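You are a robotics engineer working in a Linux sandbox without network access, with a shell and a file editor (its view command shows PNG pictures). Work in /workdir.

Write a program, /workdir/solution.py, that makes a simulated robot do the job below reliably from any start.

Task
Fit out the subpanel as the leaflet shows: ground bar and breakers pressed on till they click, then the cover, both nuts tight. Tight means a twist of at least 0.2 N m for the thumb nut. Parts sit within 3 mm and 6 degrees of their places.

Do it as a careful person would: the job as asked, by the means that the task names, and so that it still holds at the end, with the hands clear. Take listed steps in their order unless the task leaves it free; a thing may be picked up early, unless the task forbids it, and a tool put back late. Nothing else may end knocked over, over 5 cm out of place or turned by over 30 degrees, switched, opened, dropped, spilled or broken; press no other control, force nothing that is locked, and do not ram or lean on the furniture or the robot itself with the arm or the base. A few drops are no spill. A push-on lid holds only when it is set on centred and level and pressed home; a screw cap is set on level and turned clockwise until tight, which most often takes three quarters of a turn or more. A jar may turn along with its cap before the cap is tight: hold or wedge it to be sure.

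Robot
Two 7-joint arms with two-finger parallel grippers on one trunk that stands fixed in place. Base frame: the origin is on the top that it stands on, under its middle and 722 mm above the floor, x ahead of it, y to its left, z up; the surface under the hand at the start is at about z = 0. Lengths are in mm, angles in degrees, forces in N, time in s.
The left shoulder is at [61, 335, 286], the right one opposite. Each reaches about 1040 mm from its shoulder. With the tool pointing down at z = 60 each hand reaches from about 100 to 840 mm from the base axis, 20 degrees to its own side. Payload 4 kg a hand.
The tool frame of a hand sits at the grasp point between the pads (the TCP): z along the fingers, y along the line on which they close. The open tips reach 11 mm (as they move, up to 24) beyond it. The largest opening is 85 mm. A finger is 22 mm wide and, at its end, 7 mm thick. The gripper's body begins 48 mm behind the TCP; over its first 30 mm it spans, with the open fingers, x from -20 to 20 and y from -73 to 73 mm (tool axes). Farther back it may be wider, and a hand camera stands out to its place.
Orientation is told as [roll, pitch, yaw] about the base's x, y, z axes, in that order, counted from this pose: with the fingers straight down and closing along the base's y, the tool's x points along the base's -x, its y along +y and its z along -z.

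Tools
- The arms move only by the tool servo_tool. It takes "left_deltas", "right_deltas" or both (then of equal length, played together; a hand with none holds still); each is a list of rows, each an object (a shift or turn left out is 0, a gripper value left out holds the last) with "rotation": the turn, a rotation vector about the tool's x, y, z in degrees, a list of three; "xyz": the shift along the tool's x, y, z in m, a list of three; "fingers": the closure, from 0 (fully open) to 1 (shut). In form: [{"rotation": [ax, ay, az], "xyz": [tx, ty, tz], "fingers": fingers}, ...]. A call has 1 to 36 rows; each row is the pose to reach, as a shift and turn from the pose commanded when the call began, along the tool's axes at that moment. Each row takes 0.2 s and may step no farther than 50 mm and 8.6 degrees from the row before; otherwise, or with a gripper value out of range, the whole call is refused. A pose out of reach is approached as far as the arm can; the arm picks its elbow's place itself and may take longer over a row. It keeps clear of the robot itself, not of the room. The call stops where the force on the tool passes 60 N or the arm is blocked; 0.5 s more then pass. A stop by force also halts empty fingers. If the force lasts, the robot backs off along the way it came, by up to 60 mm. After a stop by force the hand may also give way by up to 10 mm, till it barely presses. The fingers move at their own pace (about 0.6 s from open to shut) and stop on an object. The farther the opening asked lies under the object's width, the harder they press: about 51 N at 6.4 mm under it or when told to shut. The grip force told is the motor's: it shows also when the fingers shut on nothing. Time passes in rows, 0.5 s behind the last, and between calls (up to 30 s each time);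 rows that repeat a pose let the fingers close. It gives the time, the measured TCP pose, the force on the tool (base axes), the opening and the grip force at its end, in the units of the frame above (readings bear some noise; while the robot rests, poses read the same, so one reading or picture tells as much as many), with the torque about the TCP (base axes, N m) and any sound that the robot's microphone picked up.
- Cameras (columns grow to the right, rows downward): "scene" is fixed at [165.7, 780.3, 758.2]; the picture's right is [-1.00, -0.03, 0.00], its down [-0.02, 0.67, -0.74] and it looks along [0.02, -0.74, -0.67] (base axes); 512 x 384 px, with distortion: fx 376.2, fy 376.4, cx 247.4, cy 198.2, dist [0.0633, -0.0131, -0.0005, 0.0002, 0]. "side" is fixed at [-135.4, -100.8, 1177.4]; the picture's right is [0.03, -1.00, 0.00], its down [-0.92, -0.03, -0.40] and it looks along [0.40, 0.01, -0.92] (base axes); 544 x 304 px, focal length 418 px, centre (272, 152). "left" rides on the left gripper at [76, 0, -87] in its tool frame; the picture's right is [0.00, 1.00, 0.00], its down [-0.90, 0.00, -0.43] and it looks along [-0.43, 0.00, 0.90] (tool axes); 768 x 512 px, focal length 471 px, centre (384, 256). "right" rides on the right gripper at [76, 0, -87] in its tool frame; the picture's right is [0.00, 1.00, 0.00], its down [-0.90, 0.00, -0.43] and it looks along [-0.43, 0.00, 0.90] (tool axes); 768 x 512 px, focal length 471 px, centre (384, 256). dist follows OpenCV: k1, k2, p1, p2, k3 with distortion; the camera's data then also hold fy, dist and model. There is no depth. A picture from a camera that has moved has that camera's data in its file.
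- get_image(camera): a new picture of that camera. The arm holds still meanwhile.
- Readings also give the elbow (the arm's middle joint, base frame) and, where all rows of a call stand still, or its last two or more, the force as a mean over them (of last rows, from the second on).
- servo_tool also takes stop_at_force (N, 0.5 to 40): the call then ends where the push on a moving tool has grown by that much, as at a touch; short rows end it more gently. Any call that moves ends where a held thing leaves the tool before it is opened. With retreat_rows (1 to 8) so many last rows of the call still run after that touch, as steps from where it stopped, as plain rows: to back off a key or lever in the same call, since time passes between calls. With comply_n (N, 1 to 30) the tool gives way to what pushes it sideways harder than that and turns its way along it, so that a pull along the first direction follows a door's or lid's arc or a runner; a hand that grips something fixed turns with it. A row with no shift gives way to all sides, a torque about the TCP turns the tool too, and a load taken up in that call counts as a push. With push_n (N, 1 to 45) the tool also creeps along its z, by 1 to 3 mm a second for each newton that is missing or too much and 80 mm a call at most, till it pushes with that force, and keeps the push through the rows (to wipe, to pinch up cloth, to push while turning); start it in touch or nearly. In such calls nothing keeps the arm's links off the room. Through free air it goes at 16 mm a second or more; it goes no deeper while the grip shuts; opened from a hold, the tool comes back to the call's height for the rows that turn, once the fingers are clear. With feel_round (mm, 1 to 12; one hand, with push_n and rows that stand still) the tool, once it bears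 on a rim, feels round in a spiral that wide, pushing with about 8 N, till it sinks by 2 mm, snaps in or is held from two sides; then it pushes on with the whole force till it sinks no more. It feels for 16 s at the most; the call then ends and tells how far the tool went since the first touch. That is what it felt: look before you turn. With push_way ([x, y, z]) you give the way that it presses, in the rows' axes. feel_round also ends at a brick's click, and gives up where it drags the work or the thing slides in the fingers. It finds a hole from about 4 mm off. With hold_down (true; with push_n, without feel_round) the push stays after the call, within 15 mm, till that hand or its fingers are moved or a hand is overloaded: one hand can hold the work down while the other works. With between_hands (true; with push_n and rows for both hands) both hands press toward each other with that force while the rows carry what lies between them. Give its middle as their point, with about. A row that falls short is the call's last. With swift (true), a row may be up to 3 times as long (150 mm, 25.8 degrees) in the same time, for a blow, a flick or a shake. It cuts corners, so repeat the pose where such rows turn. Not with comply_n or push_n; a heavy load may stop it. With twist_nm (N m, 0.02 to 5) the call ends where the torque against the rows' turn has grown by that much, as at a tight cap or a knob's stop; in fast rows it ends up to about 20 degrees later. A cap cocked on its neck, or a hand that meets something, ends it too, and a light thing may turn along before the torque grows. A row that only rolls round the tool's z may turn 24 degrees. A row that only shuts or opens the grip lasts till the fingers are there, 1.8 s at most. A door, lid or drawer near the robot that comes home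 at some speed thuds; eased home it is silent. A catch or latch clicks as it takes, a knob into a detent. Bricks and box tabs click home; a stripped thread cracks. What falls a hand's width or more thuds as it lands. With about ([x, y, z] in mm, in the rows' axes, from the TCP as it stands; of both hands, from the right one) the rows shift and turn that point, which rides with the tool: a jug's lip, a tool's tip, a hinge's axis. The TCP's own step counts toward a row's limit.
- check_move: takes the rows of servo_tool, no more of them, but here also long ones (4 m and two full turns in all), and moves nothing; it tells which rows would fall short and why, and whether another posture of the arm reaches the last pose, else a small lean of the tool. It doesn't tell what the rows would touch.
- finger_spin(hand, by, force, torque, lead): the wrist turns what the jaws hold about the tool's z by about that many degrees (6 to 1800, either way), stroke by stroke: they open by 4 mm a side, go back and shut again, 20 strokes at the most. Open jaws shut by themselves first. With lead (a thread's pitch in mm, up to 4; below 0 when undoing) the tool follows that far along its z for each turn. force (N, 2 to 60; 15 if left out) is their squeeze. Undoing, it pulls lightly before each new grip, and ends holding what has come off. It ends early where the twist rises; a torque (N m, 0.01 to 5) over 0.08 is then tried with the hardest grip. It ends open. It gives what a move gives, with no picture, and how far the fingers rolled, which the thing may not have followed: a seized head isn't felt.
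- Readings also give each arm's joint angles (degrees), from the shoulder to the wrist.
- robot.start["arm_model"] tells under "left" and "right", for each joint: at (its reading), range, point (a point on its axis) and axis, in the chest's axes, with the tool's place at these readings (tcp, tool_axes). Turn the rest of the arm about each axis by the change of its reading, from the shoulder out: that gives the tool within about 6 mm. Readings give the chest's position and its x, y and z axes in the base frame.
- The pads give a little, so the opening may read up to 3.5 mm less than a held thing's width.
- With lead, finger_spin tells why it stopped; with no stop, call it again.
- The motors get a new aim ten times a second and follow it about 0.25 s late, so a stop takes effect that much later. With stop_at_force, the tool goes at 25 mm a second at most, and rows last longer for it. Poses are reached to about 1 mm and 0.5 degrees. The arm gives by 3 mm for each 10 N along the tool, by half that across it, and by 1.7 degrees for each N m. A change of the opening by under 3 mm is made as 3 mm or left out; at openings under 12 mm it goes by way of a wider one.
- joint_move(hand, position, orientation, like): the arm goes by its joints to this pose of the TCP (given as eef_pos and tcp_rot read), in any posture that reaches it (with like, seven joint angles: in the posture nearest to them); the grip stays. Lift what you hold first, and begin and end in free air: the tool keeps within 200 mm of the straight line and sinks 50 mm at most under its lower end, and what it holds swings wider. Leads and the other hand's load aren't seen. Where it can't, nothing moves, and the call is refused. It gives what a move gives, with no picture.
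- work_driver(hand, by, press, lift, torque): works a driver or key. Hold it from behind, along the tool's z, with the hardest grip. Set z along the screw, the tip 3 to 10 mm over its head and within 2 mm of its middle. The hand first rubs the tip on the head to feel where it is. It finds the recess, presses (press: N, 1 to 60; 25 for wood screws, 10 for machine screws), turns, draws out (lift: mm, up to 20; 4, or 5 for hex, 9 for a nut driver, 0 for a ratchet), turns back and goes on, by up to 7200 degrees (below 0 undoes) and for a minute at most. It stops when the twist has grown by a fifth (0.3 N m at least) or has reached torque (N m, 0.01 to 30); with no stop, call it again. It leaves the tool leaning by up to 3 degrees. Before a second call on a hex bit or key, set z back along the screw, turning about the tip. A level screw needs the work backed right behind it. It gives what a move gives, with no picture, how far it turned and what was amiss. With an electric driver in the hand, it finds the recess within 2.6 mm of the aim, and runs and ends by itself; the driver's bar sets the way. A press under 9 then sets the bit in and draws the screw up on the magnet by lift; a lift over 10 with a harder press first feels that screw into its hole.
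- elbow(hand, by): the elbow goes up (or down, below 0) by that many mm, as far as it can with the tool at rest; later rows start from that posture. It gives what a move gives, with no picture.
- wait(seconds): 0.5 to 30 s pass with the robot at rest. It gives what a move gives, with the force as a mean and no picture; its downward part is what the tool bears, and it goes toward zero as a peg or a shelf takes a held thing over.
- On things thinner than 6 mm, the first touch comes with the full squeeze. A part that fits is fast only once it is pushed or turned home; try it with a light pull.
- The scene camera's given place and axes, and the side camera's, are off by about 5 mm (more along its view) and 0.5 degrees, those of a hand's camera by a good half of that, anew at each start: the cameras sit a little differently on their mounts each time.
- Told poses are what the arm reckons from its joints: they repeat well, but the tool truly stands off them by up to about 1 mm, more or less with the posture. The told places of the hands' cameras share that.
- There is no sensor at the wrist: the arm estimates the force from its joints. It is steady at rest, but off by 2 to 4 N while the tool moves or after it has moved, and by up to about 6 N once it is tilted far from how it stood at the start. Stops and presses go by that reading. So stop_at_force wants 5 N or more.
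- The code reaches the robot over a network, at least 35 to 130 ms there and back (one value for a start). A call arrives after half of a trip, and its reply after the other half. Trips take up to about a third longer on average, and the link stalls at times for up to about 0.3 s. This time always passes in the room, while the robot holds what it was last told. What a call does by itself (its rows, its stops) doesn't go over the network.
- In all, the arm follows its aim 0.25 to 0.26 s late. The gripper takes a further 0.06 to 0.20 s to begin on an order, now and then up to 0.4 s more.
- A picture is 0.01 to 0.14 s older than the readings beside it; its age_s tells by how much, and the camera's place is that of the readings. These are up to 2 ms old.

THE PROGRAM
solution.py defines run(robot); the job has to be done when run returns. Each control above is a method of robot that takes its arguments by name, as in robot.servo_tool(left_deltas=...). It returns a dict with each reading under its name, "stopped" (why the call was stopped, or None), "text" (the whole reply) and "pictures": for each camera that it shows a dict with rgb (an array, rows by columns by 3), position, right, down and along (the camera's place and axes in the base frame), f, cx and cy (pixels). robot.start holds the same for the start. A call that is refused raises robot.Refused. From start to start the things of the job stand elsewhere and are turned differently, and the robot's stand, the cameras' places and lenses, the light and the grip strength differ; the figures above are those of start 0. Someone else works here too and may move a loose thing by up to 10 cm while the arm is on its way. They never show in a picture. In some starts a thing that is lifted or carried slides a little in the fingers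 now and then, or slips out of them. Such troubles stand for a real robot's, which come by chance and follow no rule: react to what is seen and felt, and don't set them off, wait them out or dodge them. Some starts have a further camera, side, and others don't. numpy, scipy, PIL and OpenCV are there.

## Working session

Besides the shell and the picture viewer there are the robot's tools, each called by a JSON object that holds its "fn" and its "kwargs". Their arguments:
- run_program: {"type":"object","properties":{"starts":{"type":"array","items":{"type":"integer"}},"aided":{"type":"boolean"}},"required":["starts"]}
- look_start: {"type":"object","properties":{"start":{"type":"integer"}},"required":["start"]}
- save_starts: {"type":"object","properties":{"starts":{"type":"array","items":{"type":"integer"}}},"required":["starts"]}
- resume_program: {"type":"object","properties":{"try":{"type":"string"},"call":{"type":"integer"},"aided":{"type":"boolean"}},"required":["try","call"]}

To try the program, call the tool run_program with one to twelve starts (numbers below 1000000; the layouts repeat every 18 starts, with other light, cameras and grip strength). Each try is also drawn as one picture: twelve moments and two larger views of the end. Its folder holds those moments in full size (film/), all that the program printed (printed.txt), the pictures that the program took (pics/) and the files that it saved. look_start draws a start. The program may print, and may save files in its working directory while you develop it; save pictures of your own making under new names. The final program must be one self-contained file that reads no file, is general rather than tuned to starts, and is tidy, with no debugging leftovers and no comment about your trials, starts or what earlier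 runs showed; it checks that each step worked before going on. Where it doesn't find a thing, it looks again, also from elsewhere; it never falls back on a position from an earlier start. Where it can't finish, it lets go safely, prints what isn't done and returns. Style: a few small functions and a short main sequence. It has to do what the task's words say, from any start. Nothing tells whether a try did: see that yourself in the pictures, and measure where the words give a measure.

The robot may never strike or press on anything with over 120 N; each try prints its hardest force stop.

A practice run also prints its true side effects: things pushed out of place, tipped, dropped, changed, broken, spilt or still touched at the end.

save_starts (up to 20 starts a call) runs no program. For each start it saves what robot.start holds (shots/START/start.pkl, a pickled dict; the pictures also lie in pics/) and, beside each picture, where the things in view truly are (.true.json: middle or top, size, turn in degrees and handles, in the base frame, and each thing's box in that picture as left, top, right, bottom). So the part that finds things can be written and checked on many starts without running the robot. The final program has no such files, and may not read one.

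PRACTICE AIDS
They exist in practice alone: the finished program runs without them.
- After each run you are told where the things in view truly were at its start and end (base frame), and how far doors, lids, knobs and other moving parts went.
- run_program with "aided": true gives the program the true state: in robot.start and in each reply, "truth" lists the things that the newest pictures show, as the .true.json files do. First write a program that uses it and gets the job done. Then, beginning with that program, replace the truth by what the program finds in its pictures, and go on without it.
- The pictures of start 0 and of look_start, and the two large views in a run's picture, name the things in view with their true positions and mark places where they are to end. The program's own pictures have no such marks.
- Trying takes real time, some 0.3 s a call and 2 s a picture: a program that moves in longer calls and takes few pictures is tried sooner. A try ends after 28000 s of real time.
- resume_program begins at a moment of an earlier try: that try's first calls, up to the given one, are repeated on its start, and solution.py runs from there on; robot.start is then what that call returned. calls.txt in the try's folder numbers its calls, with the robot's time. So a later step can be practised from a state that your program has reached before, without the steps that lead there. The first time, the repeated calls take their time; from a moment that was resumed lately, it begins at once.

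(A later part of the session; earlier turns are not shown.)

```bash
cd /workdir && cat src/d_vision.py src/e_kinds.py
```

```text
# ---------------------------------------------------------------- seeing

# Log brightness against the bench nearby, log red/green and log green/blue.
SHADES = {'wood': (0, .16, .29), 'dark': (-.8, .02, .05), 'grey': (0, .01, .05),
          'red': (-.4, .85, .14), 'green': (-.35, -.57, .48), 'blue': (-.25, -.35, -.41),
          'paper': (.35, .06, .12), 'steel': (.3, .01, .05), 'hole': (-1.4, .05, .08),
          'black': (-1.1, .02, .05), 'rim': (.25, .01, .05)}
WOOD, BLACK, DARK, GREY, RED, GREEN, BLUE = range(7)
# How well a pixel with each label suits a surface of each colour.
SUITS = {'wood': (1, .3, .3, .4, .4, .4, .4), 'dark': (0, 1, 1, .4, .3, .3, .3),
         'black': (0, 1, .6, .2, .6, .6, .6), 'grey': (0, .2, .8, 1, 0, 0, 0),
         'paper': (0, .5, .6, 1, .3, .3, .3), 'steel': (0, .2, .4, 1, 0, 0, 0),
         'red': (0, 0, 0, .3, 1, 0, 0), 'green': (0, 0, 0, .3, 0, 1, 0), 'blue': (0, 0, 0, .3, 0, 0, 1)}
CELL = 8


def shades_of(rgb):
    """The picture in the terms of SHADES, levelled on the wood in it."""
    log = np.log(cv2.GaussianBlur(rgb.astype(np.float32), (0, 0), .7) + 12)
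    shades = np.dstack([log.mean(2), -np.diff(log)])
    coarse = cv2.resize(shades, None, fx=1 / CELL, fy=1 / CELL, interpolation=cv2.INTER_AREA)
    wood = (norm(coarse[..., 1:] - SHADES['wood'][1:]) < .11) & (coarse[..., 0] > 4.2)
    typical = np.median(coarse[wood], 0) if wood.mean() > .03 else np.add(SHADES['wood'], (4.85, 0, 0))
    excess, share = (cv2.GaussianBlur(layer.astype(np.float32), (0, 0), 7)
                     for layer in (wood * (coarse[..., 0] - typical[0]), wood))
    shades[..., 0] -= cv2.resize(excess / (share + .03), rgb.shape[1::-1])
    return (shades - typical + SHADES['wood']).astype(np.float32)


def labels_of(shades):
    bright, redness, warmth = cv2.split(shades)
    woody = redness + warmth > .29
    return np.select([redness - .5 * warmth > .38, warmth - 1.5 * redness > .6, redness + warmth < -.3,
                      bright < -.85, bright < np.where(woody, -.7, -.4), woody],
                     [RED, GREEN, BLUE, BLACK, DARK, WOOD], GREY).astype(np.uint8)


def tones_of(shades):
    """Shades on a linear scale, on which a blurred edge stays in its place."""
    tones = shades * np.float32(2)
    tones[..., 0] = 1
    return tones * np.exp(shades[..., :1])


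class Model(Body):
    """A body with what it takes to match it in pictures."""

    def __init__(self, solids):
        super().__init__(solids)
        self.colours = np.array([colour for _, colour in solids] + ['wood'])
        self.tones = tones_of(np.array([SHADES[colour] for colour in self.colours]))
        self.corners = np.vstack([rings.reshape(-1, 3) for rings, _ in solids])
        self.low, self.high = self.corners.min(0), self.corners.max(0)
        self.middle = (self.low + self.high) / 2
        self.points, self.directions = edge_points(solids, lambda length: 1 + length ** .5 / 2.5)

    def seen(self, view, place, pixels):
        """The depth and the solid at these pixels; the solid is -1 beside the model."""
        camera = inv(place) @ view.place
        depth, solid = self.cast(camera[:3, 3], view.rays(pixels) @ camera[:3, :3].T)
        return depth, np.where(np.isfinite(depth), solid, -1)


class View:
    """A picture of a hand camera, and how deep it is clear of the solids in the way."""

    def __init__(self, picture, hand, in_the_way):
        self.hand = hand
        self.told = frame(squared(np.c_[picture['right'], picture['down'], picture['along']]),
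                          picture['position'])
        self.focal, self.centre = picture['f'], np.array([picture['cx'], picture['cy']]) - .5
        shades = shades_of(picture['rgb'])
        self.tones, self.labels = tones_of(shades), labels_of(shades)
        self.size = np.array(self.labels.shape[::-1])
        self.clear = np.full(self.size[::-1] // CELL, 1e4, np.float32)
        self.clear = self.behind(in_the_way).clear

    @property
    def place(self):
        return self.told @ self.hand.mount

    def rays(self, pixels):
        return np.c_[(pixels - self.centre) / self.focal, np.ones(len(pixels))]

    def project(self, points, mount=np.eye(4)):
        local = at(inv(self.place @ mount), points)
        return local[:, :2] / np.maximum(local[:, 2:], 1) * self.focal + self.centre, local[:, 2]

    def at_height(self, pixels, height):
        rays, origin = self.rays(pixels) @ self.place[:3, :3].T, self.place[:3, 3]
        return origin + rays * (height - origin[2]) / np.minimum(rays[:, 2:], -1e-3)

    def behind(self, solids):
        """The same view with more solids in the way."""
        if not solids:
            return self
        cells = np.indices(self.clear.shape)[::-1].reshape(2, -1).T
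        rays = self.rays((cells + .5) * CELL) @ self.place[:3, :3].T
        depth = Body(solids).cast(self.place[:3, 3], rays)[0].reshape(self.clear.shape)
        view = copy(self)
        view.clear = np.minimum(self.clear, cv2.erode(depth.astype(np.float32), np.ones((3, 3))))
        return view

    def shows(self, pixels, depth):
        column, row = np.moveaxis(np.clip(pixels, 0, self.size - 1).astype(int) // CELL, -1, 0)
        inside = ((pixels > 3) & (pixels < self.size - 4)).all(-1)
        return inside & (depth > 20) & (self.clear[row, column] > depth - 12)

    def label_at(self, pixels):
        column, row = np.moveaxis(np.clip(pixels + .5, 0, self.size - 1).astype(int), -1, 0)
        return self.labels[row, column]

    def blobs(self, labels, least, most):
        """Middles of the patches with these labels whose area on the bench lies between the limits."""
        mask = cv2.morphologyEx(np.isin(self.labels, labels).astype(np.uint8), cv2.MORPH_CLOSE, np.ones((7, 7)))
        mask = cv2.morphologyEx(mask, cv2.MORPH_OPEN, np.ones((3, 3)))
        _, _, stats, middles = cv2.connectedComponentsWithStats(mask)
        depth = self.project(self.at_height(middles[1:], 10))[1]
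        area = stats[1:, cv2.CC_STAT_AREA] * (depth / self.focal) ** 2
        return middles[1:][(area > least) & (area < most) & (depth < 1100) & self.shows(middles[1:], depth - 50)]


def overlap(view, model, place, play=0):
    """How well the model's colours suit the picture, and the place, shifted by up to `play` cells."""
    corners, depth = view.project(at(place, model.corners))
    low, high = corners.min(0), corners.max(0)
    cell = np.sqrt(np.prod(high - low)) / 22
    if depth.min() < 30 or not 0.5 < cell < 60:
        return 0, place
    grid = np.stack(np.meshgrid(*map(np.arange, low - 1.5 * cell, high + 2 * cell, [cell] * 2)), 2)
    hit, solid = model.seen(view, place, grid.reshape(-1, 2))
    near = cv2.dilate((solid >= 0).reshape(grid.shape[:2]).astype(np.uint8), np.ones((4, 4))).ravel() > 0
    shifts = np.array(list(product(range(-play, play + 1), repeat=2))) * cell
    pixels = grid.reshape(-1, 2)[near] + shifts[:, None]
    shown = view.shows(pixels, np.minimum(hit[near], depth.mean()))
    labels, colours = view.label_at(pixels), model.colours[solid[near]]
    scores = []
    for colour in set(colours) & set(SUITS):
        chosen = colours == colour
        suited = np.array(SUITS[colour])[labels[:, chosen]]
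        scores.append(np.where(shown[:, chosen], suited, .6).mean(1))
    scores = np.mean(scores, 0)
    middle = at(place, [model.middle])
    shift = view.at_height(view.project(middle)[0] + shifts[scores.argmax()], middle[0, 2]) - middle
    return scores.max(), pose(*shift[0]) @ place


def outline(view, model, place):
    """Edge points that cleanly part two colours here: index, pixel, normal, contrast, share in sight."""
    pixels, depth = view.project(at(place, model.points))
    along = view.project(at(place, model.points + model.directions))[0] - pixels
    normals = unit(along[:, ::-1] * [-1, 1] + 1e-9)
    index = np.flatnonzero((model.seen(view, place, pixels)[0] > depth - 1)
                           & (norm(along) * depth > .3 * view.focal))
    tones = [model.tones[model.seen(view, place, (pixels + side * normals)[index])[1]]
             for side in (-.4, .4, -2, 2)]
    contrast, wider = tones[1] - tones[0], tones[3] - tones[2]
    clean = norm(wider - contrast) < .5 * norm(contrast)
    chosen = clean & view.shows(pixels[index], depth[index])
    index = index[chosen]
    return index, pixels[index], normals[index], contrast[chosen], len(index) / max(clean.sum(), 1)


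def find_edges(view, model, place, reach):
    """Follows the outline's normals to the picture's edges: model points, pixels, normals, count sought."""
    index, pixels, normals, contrast, _ = outline(view, model, place)
    if not len(index):
        return model.points[index], pixels, normals, 0
    offsets = np.arange(-reach - 2, reach + 2.1, .5)
    lines = (pixels[:, None] + offsets[:, None] * normals[:, None]).astype(np.float32)
    profile = cv2.remap(view.tones, lines, None, cv2.INTER_LINEAR, borderMode=cv2.BORDER_REPLICATE)
    profile = (profile * unit(contrast)[:, None]).sum(2)
    rise, offsets = profile[:, 4:] - profile[:, :-4], offsets[3:-3]
    before, here, after = rise[:, :-2], rise[:, 1:-1], rise[:, 2:]
    peaks = here * (here >= np.maximum(before, after))
    best = np.arange(len(index)), (peaks * np.exp(-.5 * (offsets / reach) ** 2)).argmax(1)
    found = offsets[best[1]] + .25 * ((before - after) / np.minimum(before - 2 * here + after, -1e-6))[best]
    good = peaks[best] > .03 + .08 * norm(contrast)
    return model.points[index[good]], (pixels + found[:, None] * normals)[good], normals[good], len(index)


def fit(views, model, place, spread, pivot=None, reaches=(6, 4, 2), mount_spread=0):
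    """Moves the model onto the pictures' edges; `spread` is the doubt in each of the pivot's six ways.

    Returns its place, the share of its outline that was met and a correction of the camera's mount.
    """
    pivot = pose(*at(place, model.middle)) if pivot is None else pivot
    scale = np.r_[spread, np.broadcast_to(mount_spread, 6)].astype(float)
    free = np.flatnonzero(scale)

    def frames(values):
        step = np.zeros(12)
        step[free] = values * scale[free]
        return pivot @ screw(step[:6]) @ inv(pivot) @ place, screw(step[6:])

    def misses(values):
        moved, mount = frames(values)
        return np.concatenate([((view.project(at(moved, points), mount)[0] - pixels) * normals).sum(1)
                               for view, (points, pixels, normals, _) in zip(views, edges)] + [values])

    values = np.zeros(len(free))
    for reach in reaches:
        moved, mount = frames(values)
        edges = [find_edges(view, model, view.place @ inv(view.place @ mount) @ moved, reach) for view in views]
        values = least_squares(misses, values, loss='cauchy', f_scale=reach / 3, max_nfev=8).x
    near = .9 + .4 * views[0].focal / norm(views[0].place[:3, 3] - pivot[:3, 3])
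    met = (np.abs(misses(values)[:-len(free)]) < near).sum() / (sum(edge[3] for edge in edges) + 10)
    return frames(values)[0], met, frames(values)[1]

# ---------------------------------------------------------------- finding and gripping each sort of thing

ALL_ROUND = range(-165, 181, 15)


class Grasp:
    """A way to hold a thing: the tool's pose in the thing's frame, and the width between the pads."""

    def __init__(self, tool, width, lean=0):
        self.tool, self.width, self.lean = tool, width, lean
        self.opening = min(width + 16, FULL_OPEN)

    def suits(self, place):
        """Whether it comes from above, with the pads side by side, at a thing in this place."""
        _, closing, way = place[2, :3] @ self.tool[:3, :3]
        return way < -.47 and abs(closing) < .2


def grasps(solids, centre, room, closing, width, leans=ALL_ROUND):
    """Grasps through a centre, as deep as the palm and the room for the fingertips around it allow."""
    corners = np.vstack([rings.reshape(-1, 3) for rings, _ in solids]) - centre
    body, pads, found = Body(solids), skin_points(fingers(width + 6)[:2], 4), []
    for lean, sign in product(leans, (1, -1)):
        way = turn(closing, lean) @ (Y if closing[2] else -Z)
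        ahead = np.abs(way) > .1
        spare = np.subtract(room, 11 * np.abs(np.cross(closing, way)))[ahead] / np.abs(way[ahead])
        depth = min(*spare, 52 + (corners @ way).min(), 12)
        axes = np.c_[sign * np.cross(closing, way), sign * closing, way]
        found.append(Grasp(frame(axes, centre + (depth - tip_reach(width)) * way), width, abs(lean)))
    return [grasp for grasp in found if body.distance(at(grasp.tool, pads)).min() > 0]


class Kind:
    """A sort of thing: its shape, the ways it rests, and the patch of colour that gives it away."""

    def __init__(self, name, solids, rests, labels, areas, anchor, hull=None, yaws=24,
                 spread=(8, 8, 0, 0, 0, 10)):
        self.name, self.model, self.hull = name, Model(solids), hull or solids[:3]
        self.labels, self.areas, self.anchor, self.spread = labels, areas, anchor, spread
        self.yaws = np.arange(yaws) * 360 / yaws
        self.skin = skin_points(self.hull, 30)
        self.rests = [self.raised(pose(pitch=pitch, roll=roll) @ pose(*-self.model.middle), 0)
                      for pitch, roll in rests]
        self.fitting, self.carrying = [], []

    def raised(self, place, height):
        """The place shifted so that the thing's lowest point is at this height."""
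        return pose(z=height - at(place, self.model.corners)[:, 2].min()) @ place

    def match(self, view, guess):
        """A guess refined in the view, and how well it matches there, from 0 to 1."""
        place, met, _ = fit([view], self.model, guess, self.spread, reaches=(10, 5, 2))
        return place, met * overlap(view, self.model, place)[0]

    def find_at(self, view, pixel):
        """The place that best explains a patch of this kind's colour, and how well."""
        guesses = []
        for rest, yaw in product(self.rests, self.yaws):
            place = pose(yaw=yaw) @ rest
            anchor = at(place, self.anchor)
            place = pose(*view.at_height(pixel[None], anchor[2])[0] - anchor) @ place
            guesses.append(overlap(view, self.model, place, play=2))
        guesses.sort(key=lambda guess: -guess[0])
        guesses = [overlap(view, self.model, place, play=3) for _, place in guesses[:5]]
        matches = [self.match(view, place) for score, place in guesses if score > .68]
        return max(matches, key=lambda match: match[1], default=(None, 0))


def breaker_kind(name, colour, label):
    solids = breaker(colour)
    kind = Kind(name, solids, [(0, 0), (90, 0), (-90, 0), (0, 90), (0, -90)], [label], (40, 2200), (0, -6.5, 68))
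    half = kind.model.high[0]
    kind.fitting = grasps(solids, (0, 0, 56), (99, 99, 7), Y, 42, (0, 8, -8))
    for closing, width in ((Y, 72), (X, 2 * half)):
        kind.carrying += grasps(solids, (0, 0, 26), (half - 3, 33, 23), closing, width)
    for shoulder in (-35, 35):
        kind.carrying += grasps(solids, (0, shoulder, 24), (half - 3, 11, 99), Z, 48)
    return kind


def bar_kind():
    solids = bar()
    kind = Kind('ground bar', solids, [(0, 0), (90, 0), (-90, 0), (0, 96), (0, -96), (0, 180)],
                [GREEN], (100, 4500), (0, 0, 6))
    kind.fitting = grasps(solids, (0, 0, 27), (57, 99, 4), Y, 12, (0, 8, -8))
    kind.carrying = (grasps(solids, (0, 0, 22), (57, 99, 7), Y, 12)
                     + grasps(solids, (0, 0, 16), (57, 5, 99), Z, 32))
    return kind


def nut_kind():
    solids = nut()
    kind = Kind('thumb nut', solids, [(0, 0), (90, 0), (0, 180)], [BLACK, DARK], (350, 1400), (0, 0, 10),
                [block(13, 13, (0, 17))], 4)
    for closing in turn(Z, range(0, 180, 30)) @ Y:
        kind.fitting += grasps(solids, (0, 0, 10.5), (99, 99, 5.5), closing, 26, (0, 5, -5, 10, -10))
        kind.carrying += grasps(solids, (0, 0, 10.5), (10, 10, 7.5), closing, 26)
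    return kind


def cover_kind():
    solids = cover()
    kind = Kind('cover', solids, [(0, 0)], [GREEN, RED, BLUE], (1500, 6000), (0, 36.5, -10),
                [block(145, 85, (0, 2)), solids[-1]], 72, (8, 8, 8, 4, 4, 4))
    kind.fitting = grasps(solids[-1:], (0, 12.5, 15), (99, 99, 10), Y, 12, (0, 15, -15))
    for closing, width in ((Y, 12), (X, 59)):
        kind.carrying += grasps(solids[-1:], (0, 12.5, 15), (99, 99, 10), closing, width, range(-50, 51, 10))
    return kind


BREAKERS = {'green': breaker_kind('40 A breaker', 'green', GREEN),
            'red': breaker_kind('20 A breaker', 'red', RED),
            'blue': breaker_kind('15 A breaker', 'blue', BLUE)}
BAR, NUT, COVER = bar_kind(), nut_kind(), cover_kind()
BOX = Kind('box', box(), [(0, 0)], [BLACK], (7000, 35000), (0, -26, 15), [block(145, 85, (0, 66))], 60)


def find_leaflet(views, box_place):
    """The leaflet's place behind the box: where its board hides the bench and its surround does not."""
    xs, ys = np.linspace(-195, 195, 7), np.linspace(15, 280, 6)
    board = at(LEAFLET_BOARD, [(x, y, 0) for x, y in product(xs, ys)])
    surround = np.vstack([at(LEAFLET_BOARD, [(x, y, 0) for x, y in product((-250, -225, 225, 250), ys[:4])]),
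                          list(product(xs, (-110, -130), [0]))])
    points, woody = np.vstack([board, surround]), np.arange(len(board) + len(surround)) >= len(board)
    best, dice = np.array([0, 370, 0.]), np.random.default_rng(0)
    for scale in (1, .4, .15, .06):
        tries = best + dice.normal(0, scale * np.array([150, 80, 10]), (1200, 3))
        places = [box_place @ pose(x, y, 0, yaw) for x, y, yaw in tries]
        spread, votes = np.vstack([at(place, points) for place in places]), 0
        for view in views:
            pixels, depth = view.project(spread)
            agrees = (view.label_at(pixels) == WOOD) == np.tile(woody, len(tries))
            votes = votes + np.where(agrees, 1, -2) * view.shows(pixels, depth)
        winner = votes.reshape(len(tries), -1).sum(1).argmax()
        best = tries[winner]
    return places[winner]


def find_top(views):
    """Corners of an area that is surely bench: the hull of the largest patch that all views show as wood."""
    grid = np.stack(np.meshgrid(np.arange(-300, 1200, 6), np.arange(-1000, 1000, 6), [0.]), 3)[:, :, 0]
    wood, other = False, False
    for view in views:
        pixels, depth = view.project(grid.reshape(-1, 3))
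        shown, woody = view.shows(pixels, depth) & (depth < 900), view.label_at(pixels) == WOOD
        wood, other = wood | shown & woody, other | shown & ~woody
    mask = cv2.erode((wood & ~other).reshape(grid.shape[:2]).astype(np.uint8), np.ones((3, 3)))
    _, patches, stats, _ = cv2.connectedComponentsWithStats(mask)
    largest = patches == 1 + stats[1:, cv2.CC_STAT_AREA].argmax()
    return cv2.convexHull(np.float32(grid[largest][:, :2]))[:, 0]
```

```bash
cd /workdir && cat src/f_hand.py src/g_bench.py
```

```text
# ---------------------------------------------------------------- moving a hand

HOVER = 105                                 # height of a carried thing's underside


class Hand:
    """One arm with its gripper and its camera."""

    def __init__(self, robot, side, readings):
        self.robot, self.side, self.readings = robot, side, readings
        self.arm = Arm(robot.start['arm_model'][side], robot.start['chest position'])
        self.aim = self.pose
        self.mount = np.eye(4)              # the camera's true place against its told one
        self.box = None                     # the box's place as this arm reckons it
        self.held = None                    # the thing in the fingers, placed in the tool's frame
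        self.clicked = False

    @property
    def pose(self):
        roll, pitch, yaw = self.readings[self.side + '_tcp_rot']
        return pose(*self.readings[self.side + '_eef_pos'], yaw, pitch, roll) @ DOWN

    @property
    def angles(self):
        return np.array(self.readings[self.side + '_joint angles'], float)

    @property
    def width(self):
        return float(np.clip(self.readings[self.side + '_width'], 0, FULL_OPEN))

    @property
    def push(self):
        return self.readings[self.side + '_contact_force'][2]

    def grasp(self):
        """The grasp as it truly is."""
        return Grasp(inv(self.held.place), self.width)

    def solids(self):
        return self.arm.links(self.angles) + placed(PALM + fingers(self.width), self.pose)

    def call(self, control, **arguments):
        try:
            reply = getattr(self.robot, control)(**arguments)
        except self.robot.Refused as refusal:
            raise Setback(f'{control} was refused: {refusal}') from None
        self.readings.update(reply)
        self.clicked |= bool(re.search('heard.*(snap|click)', reply['text']))
        return reply

    def open(self, width):
        closure = float(np.clip(1 - width / FULL_OPEN, 0, 1))
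        self.call('servo_tool', **{self.side + '_deltas': [{'fingers': closure}] * 2})

    def slide(self, target, stride=20, **options):
        """Moves the tool in a straight line, by so many mm a row."""
        start, step = self.aim, step_between(self.aim, target)
        count = int(min(36, max(norm(step[:3]) / stride, norm(step[3:]) / 5) + 1))
        rows = [{'xyz': (part[:3] / 1000).tolist(), 'rotation': part[3:].tolist()}
                for part in np.linspace(0, step, count + 1)[1:]]
        reply = self.call('servo_tool', **{self.side + '_deltas': rows}, **options)
        self.aim = target
        if reply['stopped'] and "on the row's line" in reply['stopped']:
            gone = step_between(start, self.pose)
            self.aim = start @ screw(step * np.clip(gone @ step / (step @ step + 1e-9), 0, 1))
        elif reply['stopped']:
            self.aim = self.pose
        return reply

    def reach(self, target, **options):
        """A straight move that has to arrive."""
        stopped = self.slide(target, **options)['stopped']
        if stopped or norm(step_between(self.pose, target)) > 6:
            raise Setback(f'the {self.side} hand did not arrive: {stopped or "it fell short"}')

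    def rise(self):
        """Goes straight up till the fingers and what they hold are clear of the bench's things."""
        solids = placed(fingers(self.width) + (self.held.solids() if self.held else []), self.pose)
        lowest = min(rings[..., 2].min() for rings, _ in solids)
        if lowest < HOVER - 5:
            self.slide(pose(z=HOVER - lowest) @ self.pose, stride=10)

    def settle(self, target):
        """Takes out what the arm lags behind its aim."""
        for _ in range(3):
            lag = step_between(self.pose, target)
            if not .3 < norm(lag * [1, 1, 1, 2, 2, 2]) < 8:
                return
            self.slide(self.aim @ screw(lag))

    def travel(self, stops):
        """Moves by the joints through the stops, in pieces short enough to be taken straight."""
        for start, end in zip(stops, stops[1:]):
            for angles in np.linspace(start, end, int(np.abs(end - start).max() / 55) + 2)[1:]:
                target = self.arm.tool_pose(angles)
                rpy = Rotation.from_matrix((target @ DOWN)[:3, :3]).as_euler('xyz', degrees=True)
                reply = self.call('joint_move', hand=self.side, position=target[:3, 3].tolist(),
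                                  orientation=rpy.tolist(), like=angles.tolist())
                self.aim = self.pose if reply['stopped'] else target
                if reply['stopped']:
                    raise Setback(f'the {self.side} arm was stopped: {reply["stopped"]}')

    def strain(self, angles):
        """How awkward each row of joint angles is."""
        return np.abs(angles[:, [0, 2, 4]]) @ [.5, .7, .4] + 3 * np.maximum(15 - self.arm.leeway(angles), 0)

    def effort(self, angles):
        """A rank for rows of joint angles: a short way there, and an easy posture."""
        way = np.abs(angles - self.angles)
        return .4 * way.max(1) + .1 * way.sum(1) + self.strain(angles)

# ---------------------------------------------------------------- knowing the bench

NEAR_ROOM = np.array([(x, side * y) for x, y in ((540, 252), (312, 480), (-300, 480)) for side in (-1, 1)])
SURVEY = [(330, 130), (680, 160), (380, 520), (60, 560), (40, 140)]     # mirrored for the right hand
GOOD_MATCH = .52


class Thing:
    def __init__(self, kind, place, score=1.):
        self.kind, self.place, self.score = kind, place, score

    @property
    def middle(self):
        return at(self.place, self.kind.model.middle)

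    def solids(self):
        return placed(self.kind.hull, self.place)


def solids_of(things):
    return [solid for thing in things for solid in thing.solids()]


def walls_round(points, yaws):
    """Walls, facing these ways, round points on the bench."""
    return [block(((points @ pose(yaw=yaw)[:2, 0]).max(), 3000), 3000, 3000, place=pose(yaw=yaw)) for yaw in yaws]


def camera_tools(target, distance, lean):
    """Tool poses from which the camera looks at the target, leaning by so much."""
    return [pose(*target, yaw=bearing, pitch=lean) @ pose(z=distance) @ DOWN @ pose(yaw=roll) @ inv(CAMERA)
            for bearing, roll in product(range(0, 360, 30), (0, 90, 180, 270) if lean else (0,))]


class Bench:
    """The two hands, and what they have seen."""

    def __init__(self, robot, parts):
        readings = dict(robot.start)
        self.hands = [Hand(robot, side, readings) for side in ('left', 'right')]
        self.wanted = list(parts)           # the kinds of the parts that are not fitted yet
        self.loose, self.fixed, self.leaflet = [], [], []
        self.top = None                     # corners of the bench top
        self.walls = walls_round(NEAR_ROOM, range(0, 360, 45))
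        self.clues = []                     # points near which parts went missing
        self.rest = []                      # the room that the cover's rest may take
        self.shunned = Counter()            # added cost of grasps that went wrong
        self.box = None

    def other(self, hand):
        return self.hands[hand is self.hands[0]]

    def spots(self, margin, spacing=30):
        """A grid of points on the bench top, so far from its edges."""
        grid = product(range(-90, 1000, spacing), range(-810, 900, spacing))
        return np.array([(x, y, 8.) for x, y in grid if cv2.pointPolygonTest(self.top, (x, y), True) > margin])

    def obstacles(self, without=None):
        things = [thing for thing in self.loose + self.fixed if thing is not without]
        return MAST + self.walls + self.leaflet + solids_of(things)

    def space(self, hand):
        """The room for long moves, which keep well above the bench."""
        floor = block(3000, 3000, 290 if self.box is None else 55)
        obstacles = self.obstacles() + self.other(hand).solids() + [floor]
        return Space(hand.arm, obstacles, hand.width, hand.held.solids() if hand.held else ())

    def go(self, hand, postures):
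        """Moves the arm to the easiest of these postures to which there is a way."""
        space = self.space(hand)
        for posture in postures[np.argsort(hand.effort(postures))][:3]:
            stops = space.route(hand.angles, posture)
            if stops:
                return hand.travel(stops)
        raise Setback(f'the {hand.side} arm found no free way')

    def park(self, hand):
        if np.abs(hand.angles - REST_POSTURE)[:6].max() > 15:
            self.go(hand, np.r_[REST_POSTURE[:6], np.clip(hand.angles[6], -120, 120)][None])

    def picture(self, hand):
        picture = hand.call('get_image', camera=hand.side)['pictures'][hand.side]
        in_the_way = MAST + self.other(hand).solids() + hand.arm.links(hand.angles)[:3]
        return View(picture, hand, in_the_way + placed(fingers(hand.width), hand.pose))

    def view_of(self, hand, target, distance, heading=None):
        """A picture of the target, with the camera standing out toward the heading; or None."""
        self.park(self.other(hand))
        space = self.space(hand)
        for lean in (0, 15, 30, 42):
            tools = [tool for tool in camera_tools(target, distance / np.cos(np.radians(lean)), lean)
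                     if tool[2, 2] < -.4 and (heading is None or at(pose(yaw=-heading), tool[:3, 0])[0] > .6)]
            postures = np.vstack([np.zeros((0, 7))] + [hand.arm.postures(tool) for tool in tools])
            if len(postures) and (room := space.room(postures)).max() > 10:
                with suppress(Setback):
                    self.go(hand, postures[room > 10])
                    return self.picture(hand)
        return None

    def recognise(self, view):
        """Brings the loose things up to date: checks those known, looks for others, returns those seen."""
        view = view.behind(self.leaflet + solids_of(self.fixed))
        seen = [thing for thing in list(self.loose) if self.confirm(view, thing)]
        view = view.behind(solids_of(thing for thing in self.loose if thing.score > .62))
        for kind in dict.fromkeys(self.wanted):
            for pixel in view.blobs(kind.labels, *kind.areas):
                place, score = kind.find_at(view, pixel)
                if score > GOOD_MATCH and outline(view, kind.model, place)[4] > .55:
                    self.admit(Thing(kind, place, score))
        return [thing for thing in seen if thing in self.loose]

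    def confirm(self, view, thing):
        kind = thing.kind
        if outline(view, kind.model, thing.place)[4] > .55:
            view = view.behind(solids_of(other for other in self.loose if other is not thing))
            in_sight = outline(view, kind.model, thing.place)[4]
            place, score = kind.match(view, thing.place)
            if in_sight > .55 and score > GOOD_MATCH:
                thing.place, thing.score = place, score
                return True
            if in_sight > .75 and score < .4:
                self.loose.remove(thing)
                self.clues.append(thing.middle)
        return False

    def admit(self, new):
        rivals = [thing for thing in self.loose if norm(thing.middle - new.middle) < 35]
        if all(new.score > thing.score + .05 for thing in rivals):
            self.loose = [thing for thing in self.loose if thing not in rivals] + [new]
            if new.kind is COVER and not self.rest:
                self.rest = [peg(*new.middle[:2], 250, (0, 30))]

    def missing(self):
        return list(Counter(self.wanted) - Counter(thing.kind for thing in self.loose))

    def search(self, everywhere):
        """Looks for the parts that are missing: where they last were, then all over."""
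        clues, self.clues = self.clues[::-1], []
        stations = [(clue, heading) for heading in (None, 0, 120, 240) for clue in clues[:3]]
        if everywhere:
            spots = sorted(self.spots(0, 230), key=lambda spot: norm(spot - self.box[:3, 3]))
            stations += [(spot, None) for spot in spots]
        for target, heading in stations:
            if not self.missing():
                return
            for hand in sorted(self.hands, key=lambda hand: abs(norm(hand.arm.shoulder - target) - 500)):
                if view := self.view_of(hand, target, 400, heading):
                    self.recognise(view)
                    break

    def survey(self):
        """Looks over the bench from high up, and finds the box, the leaflet and the parts."""
        for hand in self.hands:
            hand.reach(pose(z=max(0, 400 - hand.pose[2, 3])) @ hand.pose)
        views, boxes = [], []
        for heading in (None, 90, 270):
            for (hand, side), (x, y) in product(zip(self.hands, (1, -1)), SURVEY):
                if view := self.view_of(hand, (x, side * y, 0), 520, heading):
                    views.append(view)
                    boxes += [BOX.find_at(view, pixel) for pixel in view.blobs(BOX.labels, *BOX.areas)]
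            self.box, score = max(boxes, key=lambda match: match[1], default=(None, 0))
            if score > GOOD_MATCH:
                break
            self.box = None
        else:
            raise Setback('the box was not found')
        self.fixed.append(Thing(BOX, self.box))
        self.top = find_top(views)
        yaw = np.degrees(np.arctan2(self.box[1, 0], self.box[0, 0]))
        self.walls = walls_round(np.vstack([NEAR_ROOM, self.top]), yaw + np.arange(0, 360, 90))
        self.leaflet = placed(LEAFLET, find_leaflet([view.behind(solids_of(self.fixed)) for view in views], self.box))
        for view in views:
            self.recognise(view)

    def calibrate(self, hand):
        """Measures the camera's mount and the box together, from pictures all round the box."""
        views = [self.view_of(hand, at(self.box, (0, 0, 30)), 310, heading) for heading in (90, 180, 270, 0)]
        views = [view.behind(self.leaflet + solids_of(self.loose)) for view in views if view]
        if len(views) < 2:
            raise Setback(f'the {hand.side} hand cannot look at the box')
        hand.box = self.box
        for reaches in ((16, 10, 6), (4, 2, 2)):
            hand.box, met, mount = fit(views, BOX.model, hand.box, (5, 5, .3, .05, .05, 1), reaches=reaches,
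                                       mount_spread=(3, 3, 3, .4, .4, .4))
            hand.mount = hand.mount @ mount
        if met < GOOD_MATCH:
            raise Setback(f'the {hand.side} camera could not measure the box')
        self.box = self.fixed[0].place = hand.box
```

```bash
cd /workdir && cat src/h_plan.py src/i_job.py src/z_dev.py build.sh
```

```text
# ---------------------------------------------------------------- planning how to get a part to its seat

class Site:
    """A place of a thing, and the grasps that come at it from above there."""

    def __init__(self, kind, place, choice, seat=False):
        self.place, self.seat = place, seat
        self.above = kind.raised(place, HOVER)
        self.grasps = [grasp for grasp in choice if grasp.suits(place)]

    def moved(self, shift):
        site = copy(self)
        site.place, site.above = shift @ self.place, shift @ self.above
        return site

    def tools(self, grasp):
        """The tool's poses: gripping, lifted with the thing, and drawn back without it."""
        gripping, lifted = self.place @ grasp.tool, self.above @ grasp.tool
        back = (.6 * (gripping[2, 3] - lifted[2, 3])) * gripping[:2, 2]
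        return gripping, lifted, pose(*back) @ lifted


def levelled(place):
    """The place turned the least so that the thing's most upright axis stands plumb."""
    axis = np.abs(place[2, :3]).argmax()
    tilt = np.cross(place[:3, axis] * np.sign(place[2, axis]), Z)
    return frame(Rotation.from_rotvec(tilt).as_matrix() @ place[:3, :3], place[:3, 3])


def site_of(thing):
    """Where the thing will be once it is gripped: the bar, which lies aslant, is squared by the pads."""
    kind, place = thing.kind, thing.place
    if kind is BAR:
        place = levelled(place @ pose(*kind.model.middle)) @ pose(*-kind.model.middle)
    return Site(kind, place, kind.fitting + kind.carrying)


class Planner:
    """Finds the next move of one thing toward its seat, by way of stops on the bench if need be."""

    def __init__(self, bench, thing, seats):
        self.bench, self.thing, self.kind = bench, thing, thing.kind
        self.seats = [Site(self.kind, seat, self.kind.fitting, True) for seat in seats]
        self.around = Body(bench.obstacles(thing) + bench.rest + [hand.arm.foot for hand in bench.hands])
        self.stops = [self.stops_for(rest) for rest in self.kind.rests]
        self.space, self.option, self.solvable = map(cache, (self.space, self.option, self.solvable))

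    def stops_for(self, rest):
        """Free places on the bench at which the thing can rest this way up, the handiest first."""
        site, skin = site_of(Thing(self.kind, rest)), at(rest, self.kind.skin)
        radius = norm(skin[:, :2]).max()
        spots = self.bench.spots(radius + 40)
        room = self.around.distance(spots) - radius
        reach = np.array([norm((spots - hand.arm.shoulder)[:, :2]) for hand in self.bench.hands])
        rank = np.abs(reach - 450).clip(80).sum(0) / 2 + norm(spots - self.thing.middle) / 5 - 3 * room.clip(None, 80)
        chosen = []
        for spot in spots[np.argsort(rank)[:300]]:
            if len(chosen) < 8 and all(norm(spot - other) > 100 for other in chosen):
                chosen.append(spot)
        shifts = [pose(x, y, yaw=yaw) for x, y, _ in chosen for yaw in (0, 90, 180, 270, 45, 135, 225, 315)]
        return [site.moved(shift) for shift in shifts if self.around.distance(at(shift, skin)).min() > 20]

    def space(self, hand, opening):
        parked = self.bench.other(hand).arm.links(REST_POSTURE)
        return Space(hand.arm, self.bench.obstacles(self.thing) + parked, opening)

    def option(self, hand, site, grasp):
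        """What it costs to use the grasp at the site (or inf), and the postures lifted and drawn back."""
        space, tools = self.space(hand, grasp.opening), site.tools(grasp)
        postures = hand.arm.postures(tools[0])
        if len(postures):
            room = space.hand_room(tools[site.seat:])
            good = (space.arm_room(postures) > 5) & (room.min() > (-10 if site.seat else 0))
            ends = []
            for tool in tools[1:]:
                angles, reached = hand.arm.follow(postures, tool)
                ends.append(angles)
                good &= reached & (np.abs(angles - postures).max(1) < 45)
                if good.any():
                    good &= space.arm_room(angles) > 5
            if good.any():
                lean = np.degrees(np.arccos(np.clip(-tools[0][2, 2], -1, 1)))
                cost = hand.strain(postures[good]).min() + lean ** 2 / 40 + 8 * max(0, 6 - room.min())
                return cost + self.bench.shunned[hand, grasp], ends[0][good], ends[1][good]
        return np.inf, None, None

    def moves(self, site, stops_left, lean):
        """Yields cost, hand, grasp and end of the moves from the site that lead on to the seat."""
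        for ends in self.stops if stops_left else [self.seats]:
            shared = [grasp for grasp in site.grasps if ends and grasp in ends[0].grasps
                      and (stops_left or grasp.lean <= lean)]
            for end in ends if shared else ():
                if not stops_left or self.solvable(end, stops_left - 1, lean):
                    for hand, grasp in product(self.bench.hands, shared):
                        first, second = (site, end) if stops_left else (end, site)
                        if (cost := self.option(hand, first, grasp)[0]) < np.inf:
                            if (cost := cost + self.option(hand, second, grasp)[0]) < np.inf:
                                yield cost, hand, grasp, end

    def solvable(self, site, stops_left, lean):
        return next(self.moves(site, stops_left, lean), None)

    def next_move(self, stops):
        """The best of the first moves found with so many stops, fitting as upright as the reach allows."""
        for lean in sorted({grasp.lean for grasp in self.kind.fitting}):
            if any(self.option(hand, seat, grasp)[0] < np.inf for hand in self.bench.hands
                   for seat in self.seats for grasp in seat.grasps if grasp.lean == lean):
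                site, moves = site_of(self.thing), []
                for cost, hand, grasp, end in islice(self.moves(site, stops, lean), 30):
                    cost += self.solvable(end, stops - 1, lean)[0] if stops else 0
                    moves.append((cost, hand, grasp, site, end))
                return min(moves, key=lambda move: move[0], default=None)
        return None

# ---------------------------------------------------------------- handling a part

NUDGES = [(0, 0), (0, 0), (1.2, 0), (-1.2, 0), (0, 1.2), (0, -1.2)]


def look_at_held(bench, hand):
    """Measures how the thing sits in the fingers, in which it can slide and swing."""
    view, held, tool = bench.picture(hand), hand.held, hand.pose
    model, slips = held.kind.model, (3, .7, 3, 1, 5, 1)
    fits = [fit([view], model, tool @ held.place, slips, tool, (14, 8, 4, 3))]
    if fits[0][1] < .6:
        fits += [fit([view], model, tool @ pose(x, 0, z, pitch=swing) @ held.place, slips, tool, (20, 12, 6, 3))
                 for x, z, swing in product((-5, 0, 5), (0, 7), (-12, 0, 12))]
    place, met, _ = max(fits, key=lambda found: found[1])
    if met < .35:
        raise Setback(f'the {held.kind.name} cannot be made out in the fingers')
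    held.place = inv(tool) @ place


def pick(bench, hand, thing, grasp, postures):
    """Takes the thing after a last look from above it, and lifts it."""
    planned, kind = thing.place, thing.kind
    bench.park(bench.other(hand))
    bench.go(hand, postures)
    hand.open(grasp.opening)
    seen = bench.recognise(bench.picture(hand))
    if thing not in seen or norm(step_between(planned, thing.place)) > 20:
        raise Setback(f'the {kind.name} does not lie as expected')
    gripping, lifted, back = tools = site_of(thing).tools(grasp)
    if Space(hand.arm, bench.obstacles(thing), grasp.opening).hand_room(tools).min() < -2:
        raise Setback(f'there is no room to take the {kind.name} this way')
    hand.reach(back)
    hand.reach(gripping, stride=5, stop_at_force=10)
    hand.settle(gripping)
    hand.open(0)
    if abs(hand.width - grasp.width) > 4.5:
        hand.open(grasp.opening)
        raise Setback(f'the fingers missed the {kind.name}')
    bench.loose.remove(thing)
    hand.held = Thing(kind, inv(hand.pose) @ site_of(thing).place)
    hand.reach(lifted, stride=12)
    look_at_held(bench, hand)


def lower(hand, place, pauses=()):
    """Lowers the held thing to the place, till it bears; returns how far above it it stopped."""
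    tool = place @ inv(hand.held.place)
    hand.reach(pose(z=hand.pose[2, 3] - tool[2, 3]) @ tool)
    height = hand.aim[2, 3] - tool[2, 3]
    for pause in [pause for pause in pauses if pause < height] + [-3]:
        if hand.slide(pose(z=pause - height) @ hand.aim, stride=4 if pause > 0 else 2, stop_at_force=8)['stopped']:
            break
        height = pause
        if pause > 0:
            hand.settle(pose(z=pause) @ tool)
    if hand.width < 4:
        raise Setback(f'the {hand.held.kind.name} slipped out')
    return hand.pose[2, 3] - tool[2, 3]


def draw_back(hand, place):
    """Takes the empty hand away from the thing that it has left at this place."""
    site, grasp = Site(hand.held.kind, place, []), hand.grasp()
    hand.held = None
    hand.slide(site.tools(grasp)[2], stride=10)


def let_go(hand, spare):
    hand.slide(pose(z=hand.pose[2, 3] - hand.aim[2, 3]) @ hand.aim)
    place = hand.pose @ hand.held.place
    hand.open(hand.width + spare)
    draw_back(hand, place)


def set_down(bench, hand, place):
    look_at_held(bench, hand)
    if lower(hand, place, (12,)) > 5:
        bench.rest.append(peg(*place[:2, 3], 60, (0, 30)))
        raise Setback('something is in the way on the bench')
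    bench.loose.append(Thing(hand.held.kind, place))
    let_go(hand, 16)


def insert(bench, hand, seat, proud):
    """Brings the held part down onto its seat, or to so many mm above it; tries again if it catches."""
    start = hand.pose
    hand.clicked = False
    for nudge in NUDGES:
        look_at_held(bench, hand)
        if lower(hand, seat @ pose(*nudge), (52, 19)) < proud:
            return
        hand.reach(pose(z=start[2, 3] - hand.aim[2, 3]) @ hand.aim)
    raise Setback(f'the {hand.held.kind.name} does not go into its place')


def press_home(bench, hand, seat):
    insert(bench, hand, seat, 5)
    for _ in range(10):
        if hand.clicked or hand.push > 48:
            break
        hand.slide(pose(z=-2.5) @ hand.aim, stride=1.5)
    if not hand.clicked:
        raise Setback(f'the {hand.held.kind.name} did not click')
    let_go(hand, 8)


def lay_on(bench, hand, seat):
    insert(bench, hand, seat, 2)
    let_go(hand, 16)


def screw_on(bench, hand, seat):
    insert(bench, hand, seat, 8)
    for _ in range(6):
        stopped = hand.call('finger_spin', hand=hand.side, by=720, force=15, torque=.3, lead=1)['stopped']
        hand.aim = hand.pose
        if stopped:
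            break
    place = hand.pose @ hand.held.place
    draw_back(hand, place)
    if 'rose to the torque' not in (stopped or '') or place[2, 3] > seat[2, 3] + 2.5:
        raise Setback(f'the thumb nut did not come tight: {stopped}')


# ---------------------------------------------------------------- the job

STEPS = ([(BAR, [pose(0, 50, 2.5, yaw) for yaw in (0, 180)], press_home)]
         + [(BREAKERS[colour], [pose(np.mean(slot_span(slot)), -26, 16)], press_home)
            for slot, colour in SLOT_COLOURS.items()]
         + [(COVER, [pose(z=66)], lay_on)]
         + [(NUT, [pose(side * STUD_X, 0, 68)], screw_on) for side in (-1, 1)])


def choose(bench, kind, seats):
    """The planner of the handiest part of this kind, and its next move."""
    planners = [Planner(bench, thing, [bench.box @ seat for seat in seats])
                for thing in bench.loose if thing.kind is kind]
    for stops in range(4):
        for planner in sorted(planners, key=lambda planner: norm(planner.thing.middle - bench.box[:3, 3])):
            if move := planner.next_move(stops):
                return planner, move
    raise Setback(f'no {kind.name} can be reached' if planners else f'no {kind.name} is to be seen')


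def advance(bench, kind, seats, fasten):
    """Takes a part one move on toward its seat; tells whether it is now fitted."""
    bench.search(everywhere=all(thing.kind is not kind for thing in bench.loose))
    planner, (_, hand, grasp, site, end) = choose(bench, kind, seats)
    bench.shunned[hand, grasp] += 60
    pick(bench, hand, planner.thing, grasp, planner.option(hand, site, grasp)[2])
    cost, postures, _ = planner.option(hand, end, hand.grasp())
    if cost == np.inf:
        raise Setback(f'the {kind.name} sits askew in the fingers')
    bench.go(hand, postures)
    if end.seat:
        seat = hand.box @ inv(bench.box) @ end.place
        fasten(bench, hand, seat)
        bench.fixed.append(Thing(kind, seat))
        bench.wanted.remove(kind)
    else:
        set_down(bench, hand, end.place)
    bench.shunned[hand, grasp] -= 60
    return end.seat


def put_aside(bench, hand):
    """Sets the held thing down wherever it can rest."""
    planner = Planner(bench, Thing(hand.held.kind, hand.pose @ hand.held.place), [])
    grasp = hand.grasp()
    for site in [site for sites in planner.stops for site in sites if grasp.suits(site.place)]:
        cost, postures, _ = planner.option(hand, site, grasp)
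        if cost < np.inf:
            bench.go(hand, postures)
            lower(hand, site.place)
            bench.clues.append(site.place[:3, 3])
            return let_go(hand, 16)
    raise Setback(f'there is no place to put the {hand.held.kind.name} down')


def recover(bench):
    """Gets both hands empty and up in free air."""
    for hand in bench.hands * 3:
        with suppress(Setback):
            hand.call('wait', seconds=1)
            if hand.held and hand.width < 4:
                bench.clues.append(hand.pose[:3, 3] * [1, 1, 0])
                hand.held = None
            hand.rise()
            if hand.held:
                put_aside(bench, hand)


def install(bench, kind, seats, fasten):
    for _ in range(12):
        try:
            if advance(bench, kind, seats, fasten):
                return
        except Setback as setback:
            print(f'Setback: {setback}.')
            recover(bench)
    raise Setback(f'the {kind.name} could not be fitted')


def run(robot):
    bench = Bench(robot, [kind for kind, _, _ in STEPS])
    try:
        bench.survey()
        for hand in bench.hands:
            bench.calibrate(hand)
        bench.search(everywhere=True)
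        for step in STEPS:
            install(bench, *step)
        print('The subpanel is fitted out.')
    except Setback as setback:
        recover(bench)
        print(f'Stopped: {setback}. Not fitted: {", ".join(kind.name for kind in bench.wanted)}.')


# ================================================================ DEV HOOKS
import pickle as _pk, time as _tm, traceback as _tb, builtins as _bi
_L = open('log.txt', 'w'); _S = dict(n=0, call=0, t=0, cpu=_tm.process_time())
np.set_printoptions(suppress=True, linewidth=200)
def log(*a):
    _bi.print(f"{_S['t']:6.0f} c{_S['call']}", *[np.round(x, 2).tolist() if isinstance(x, (np.ndarray, float, np.floating)) else x for x in a], file=_L, flush=True)
def print(*a):
    log('PRINT', *a)
    if 'Setback:' not in a[0]: _bi.print(*a, _S['t'])
def _six(P): return np.r_[P[:3, 3], Rotation.from_matrix(P[:3, :3]).as_euler('xyz', degrees=True)].round(1)
_call = Hand.call
def call(self, control, **k):
    try: r = _call(self, control, **k)
    except Setback as e: log('   REFUSED', self.side, str(e)[:200]); _S['call'] += 1; raise
    _S['t'] = self.readings['time_s']; _S['call'] += 1
    if control != 'get_image':
        extra = [l for l in r['text'].split('\n') if 'heard' in l or 'reach' in l or 'roll' in l]
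        log('   ', control[:5], self.side[0], _six(self.pose @ DOWN), 'F', np.array(self.readings[self.side + '_contact_force']), 'w', self.width,
            {a: b for a, b in k.items() if a in ('stop_at_force',)} or '', (r['stopped'] or '')[:170], str(extra)[:300] if extra else '')
    return r
Hand.call = call
_picture = Bench.picture
def picture(self, hand):
    v = _picture(self, hand); _S['n'] += 1
    _pk.dump(dict(side=hand.side, readings={k: x for k, x in hand.readings.items() if k not in ('pictures', 'truth', 'arm_model')}, mount=hand.mount, box=self.box, hbox=hand.box,
                  held=hand.held and (hand.held.kind.name, hand.held.place), leaflet=self.leaflet, loose=[(t.kind.name, t.place, t.score) for t in self.loose],
                  fixed=[(t.kind.name, t.place) for t in self.fixed]), open(f"st{_S['n']:03d}.pkl", 'wb'))
    log('  pic', _S['n'], hand.side); return v
Bench.picture = picture
_recognise = Bench.recognise
def recognise(self, view):
    old = {t: t.place for t in self.loose}; r = _recognise(self, view)
    log('  seen', *[f'{t.kind.name[:4]} {t.score:.2f} d{norm(step_between(old[t], t.place)[:3]):.1f};' for t in r],
        *[f'NEW {t.kind.name[:4]} {t.score:.2f} {t.middle.round()};' for t in self.loose if t not in old], *[f'GONE {t.kind.name[:4]} {t.middle.round()};' for t in old if t not in self.loose])
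    return r
Bench.recognise = recognise
_fit = fit
def fit(*a, **k):
    r = _fit(*a, **k); _S['met'] = max(r[1], _S.get('met', 0)); return r
_calibrate = Bench.calibrate
def calibrate(self, hand):
    _S['met'] = 0; _calibrate(self, hand); log('CALIB', hand.side, _six(hand.box), 'mount', step_between(np.eye(4), hand.mount), _S['met'])
Bench.calibrate = calibrate
_held = look_at_held
def look_at_held(bench, hand):
    old = hand.held.place; _S['met'] = 0
    try: _held(bench, hand)
    finally: log('  HELD', hand.held.kind.name[:4], 'met', _S['met'], 'moved', step_between(np.eye(4), hand.held.place @ inv(old)).round(1))
_choose = choose
def choose(bench, kind, seats):
    t = _tm.process_time(); P, m = r = _choose(bench, kind, seats); c, h, g, a, b = m
    ln = lambda S: int(np.degrees(np.arccos(min(1, -(S.place @ g.tool)[2, 2]))) + .5)
    log('PLAN', kind.name, h.side, f'w{g.width:.0f} lean {ln(a)}/{ln(b)} cost {c:.0f}', _six(a.place), '->', 'SEAT' if b.seat else '', _six(b.place), f'cpu {_tm.process_time() - t:.0f}'); return r
_lower = lower
def lower(hand, place, *a):
    r = _lower(hand, place, *a); log('  LOWER', hand.held.kind.name[:4], 'gap', r, 'off', step_between(place, hand.pose @ hand.held.place).round(1)); return r
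_run = run
def run(robot):
    try: _run(robot)
    except Exception: log(_tb.format_exc()); _bi.print(_tb.format_exc()[-600:])
    log('END cpu', _tm.process_time() - _S['cpu'])
cd /workdir; cat src/[a-i]_*.py > lib.py; if [ "$1" = final ]; then cp lib.py solution.py; else cat lib.py src/z_dev.py $@ > solution.py; fi
```

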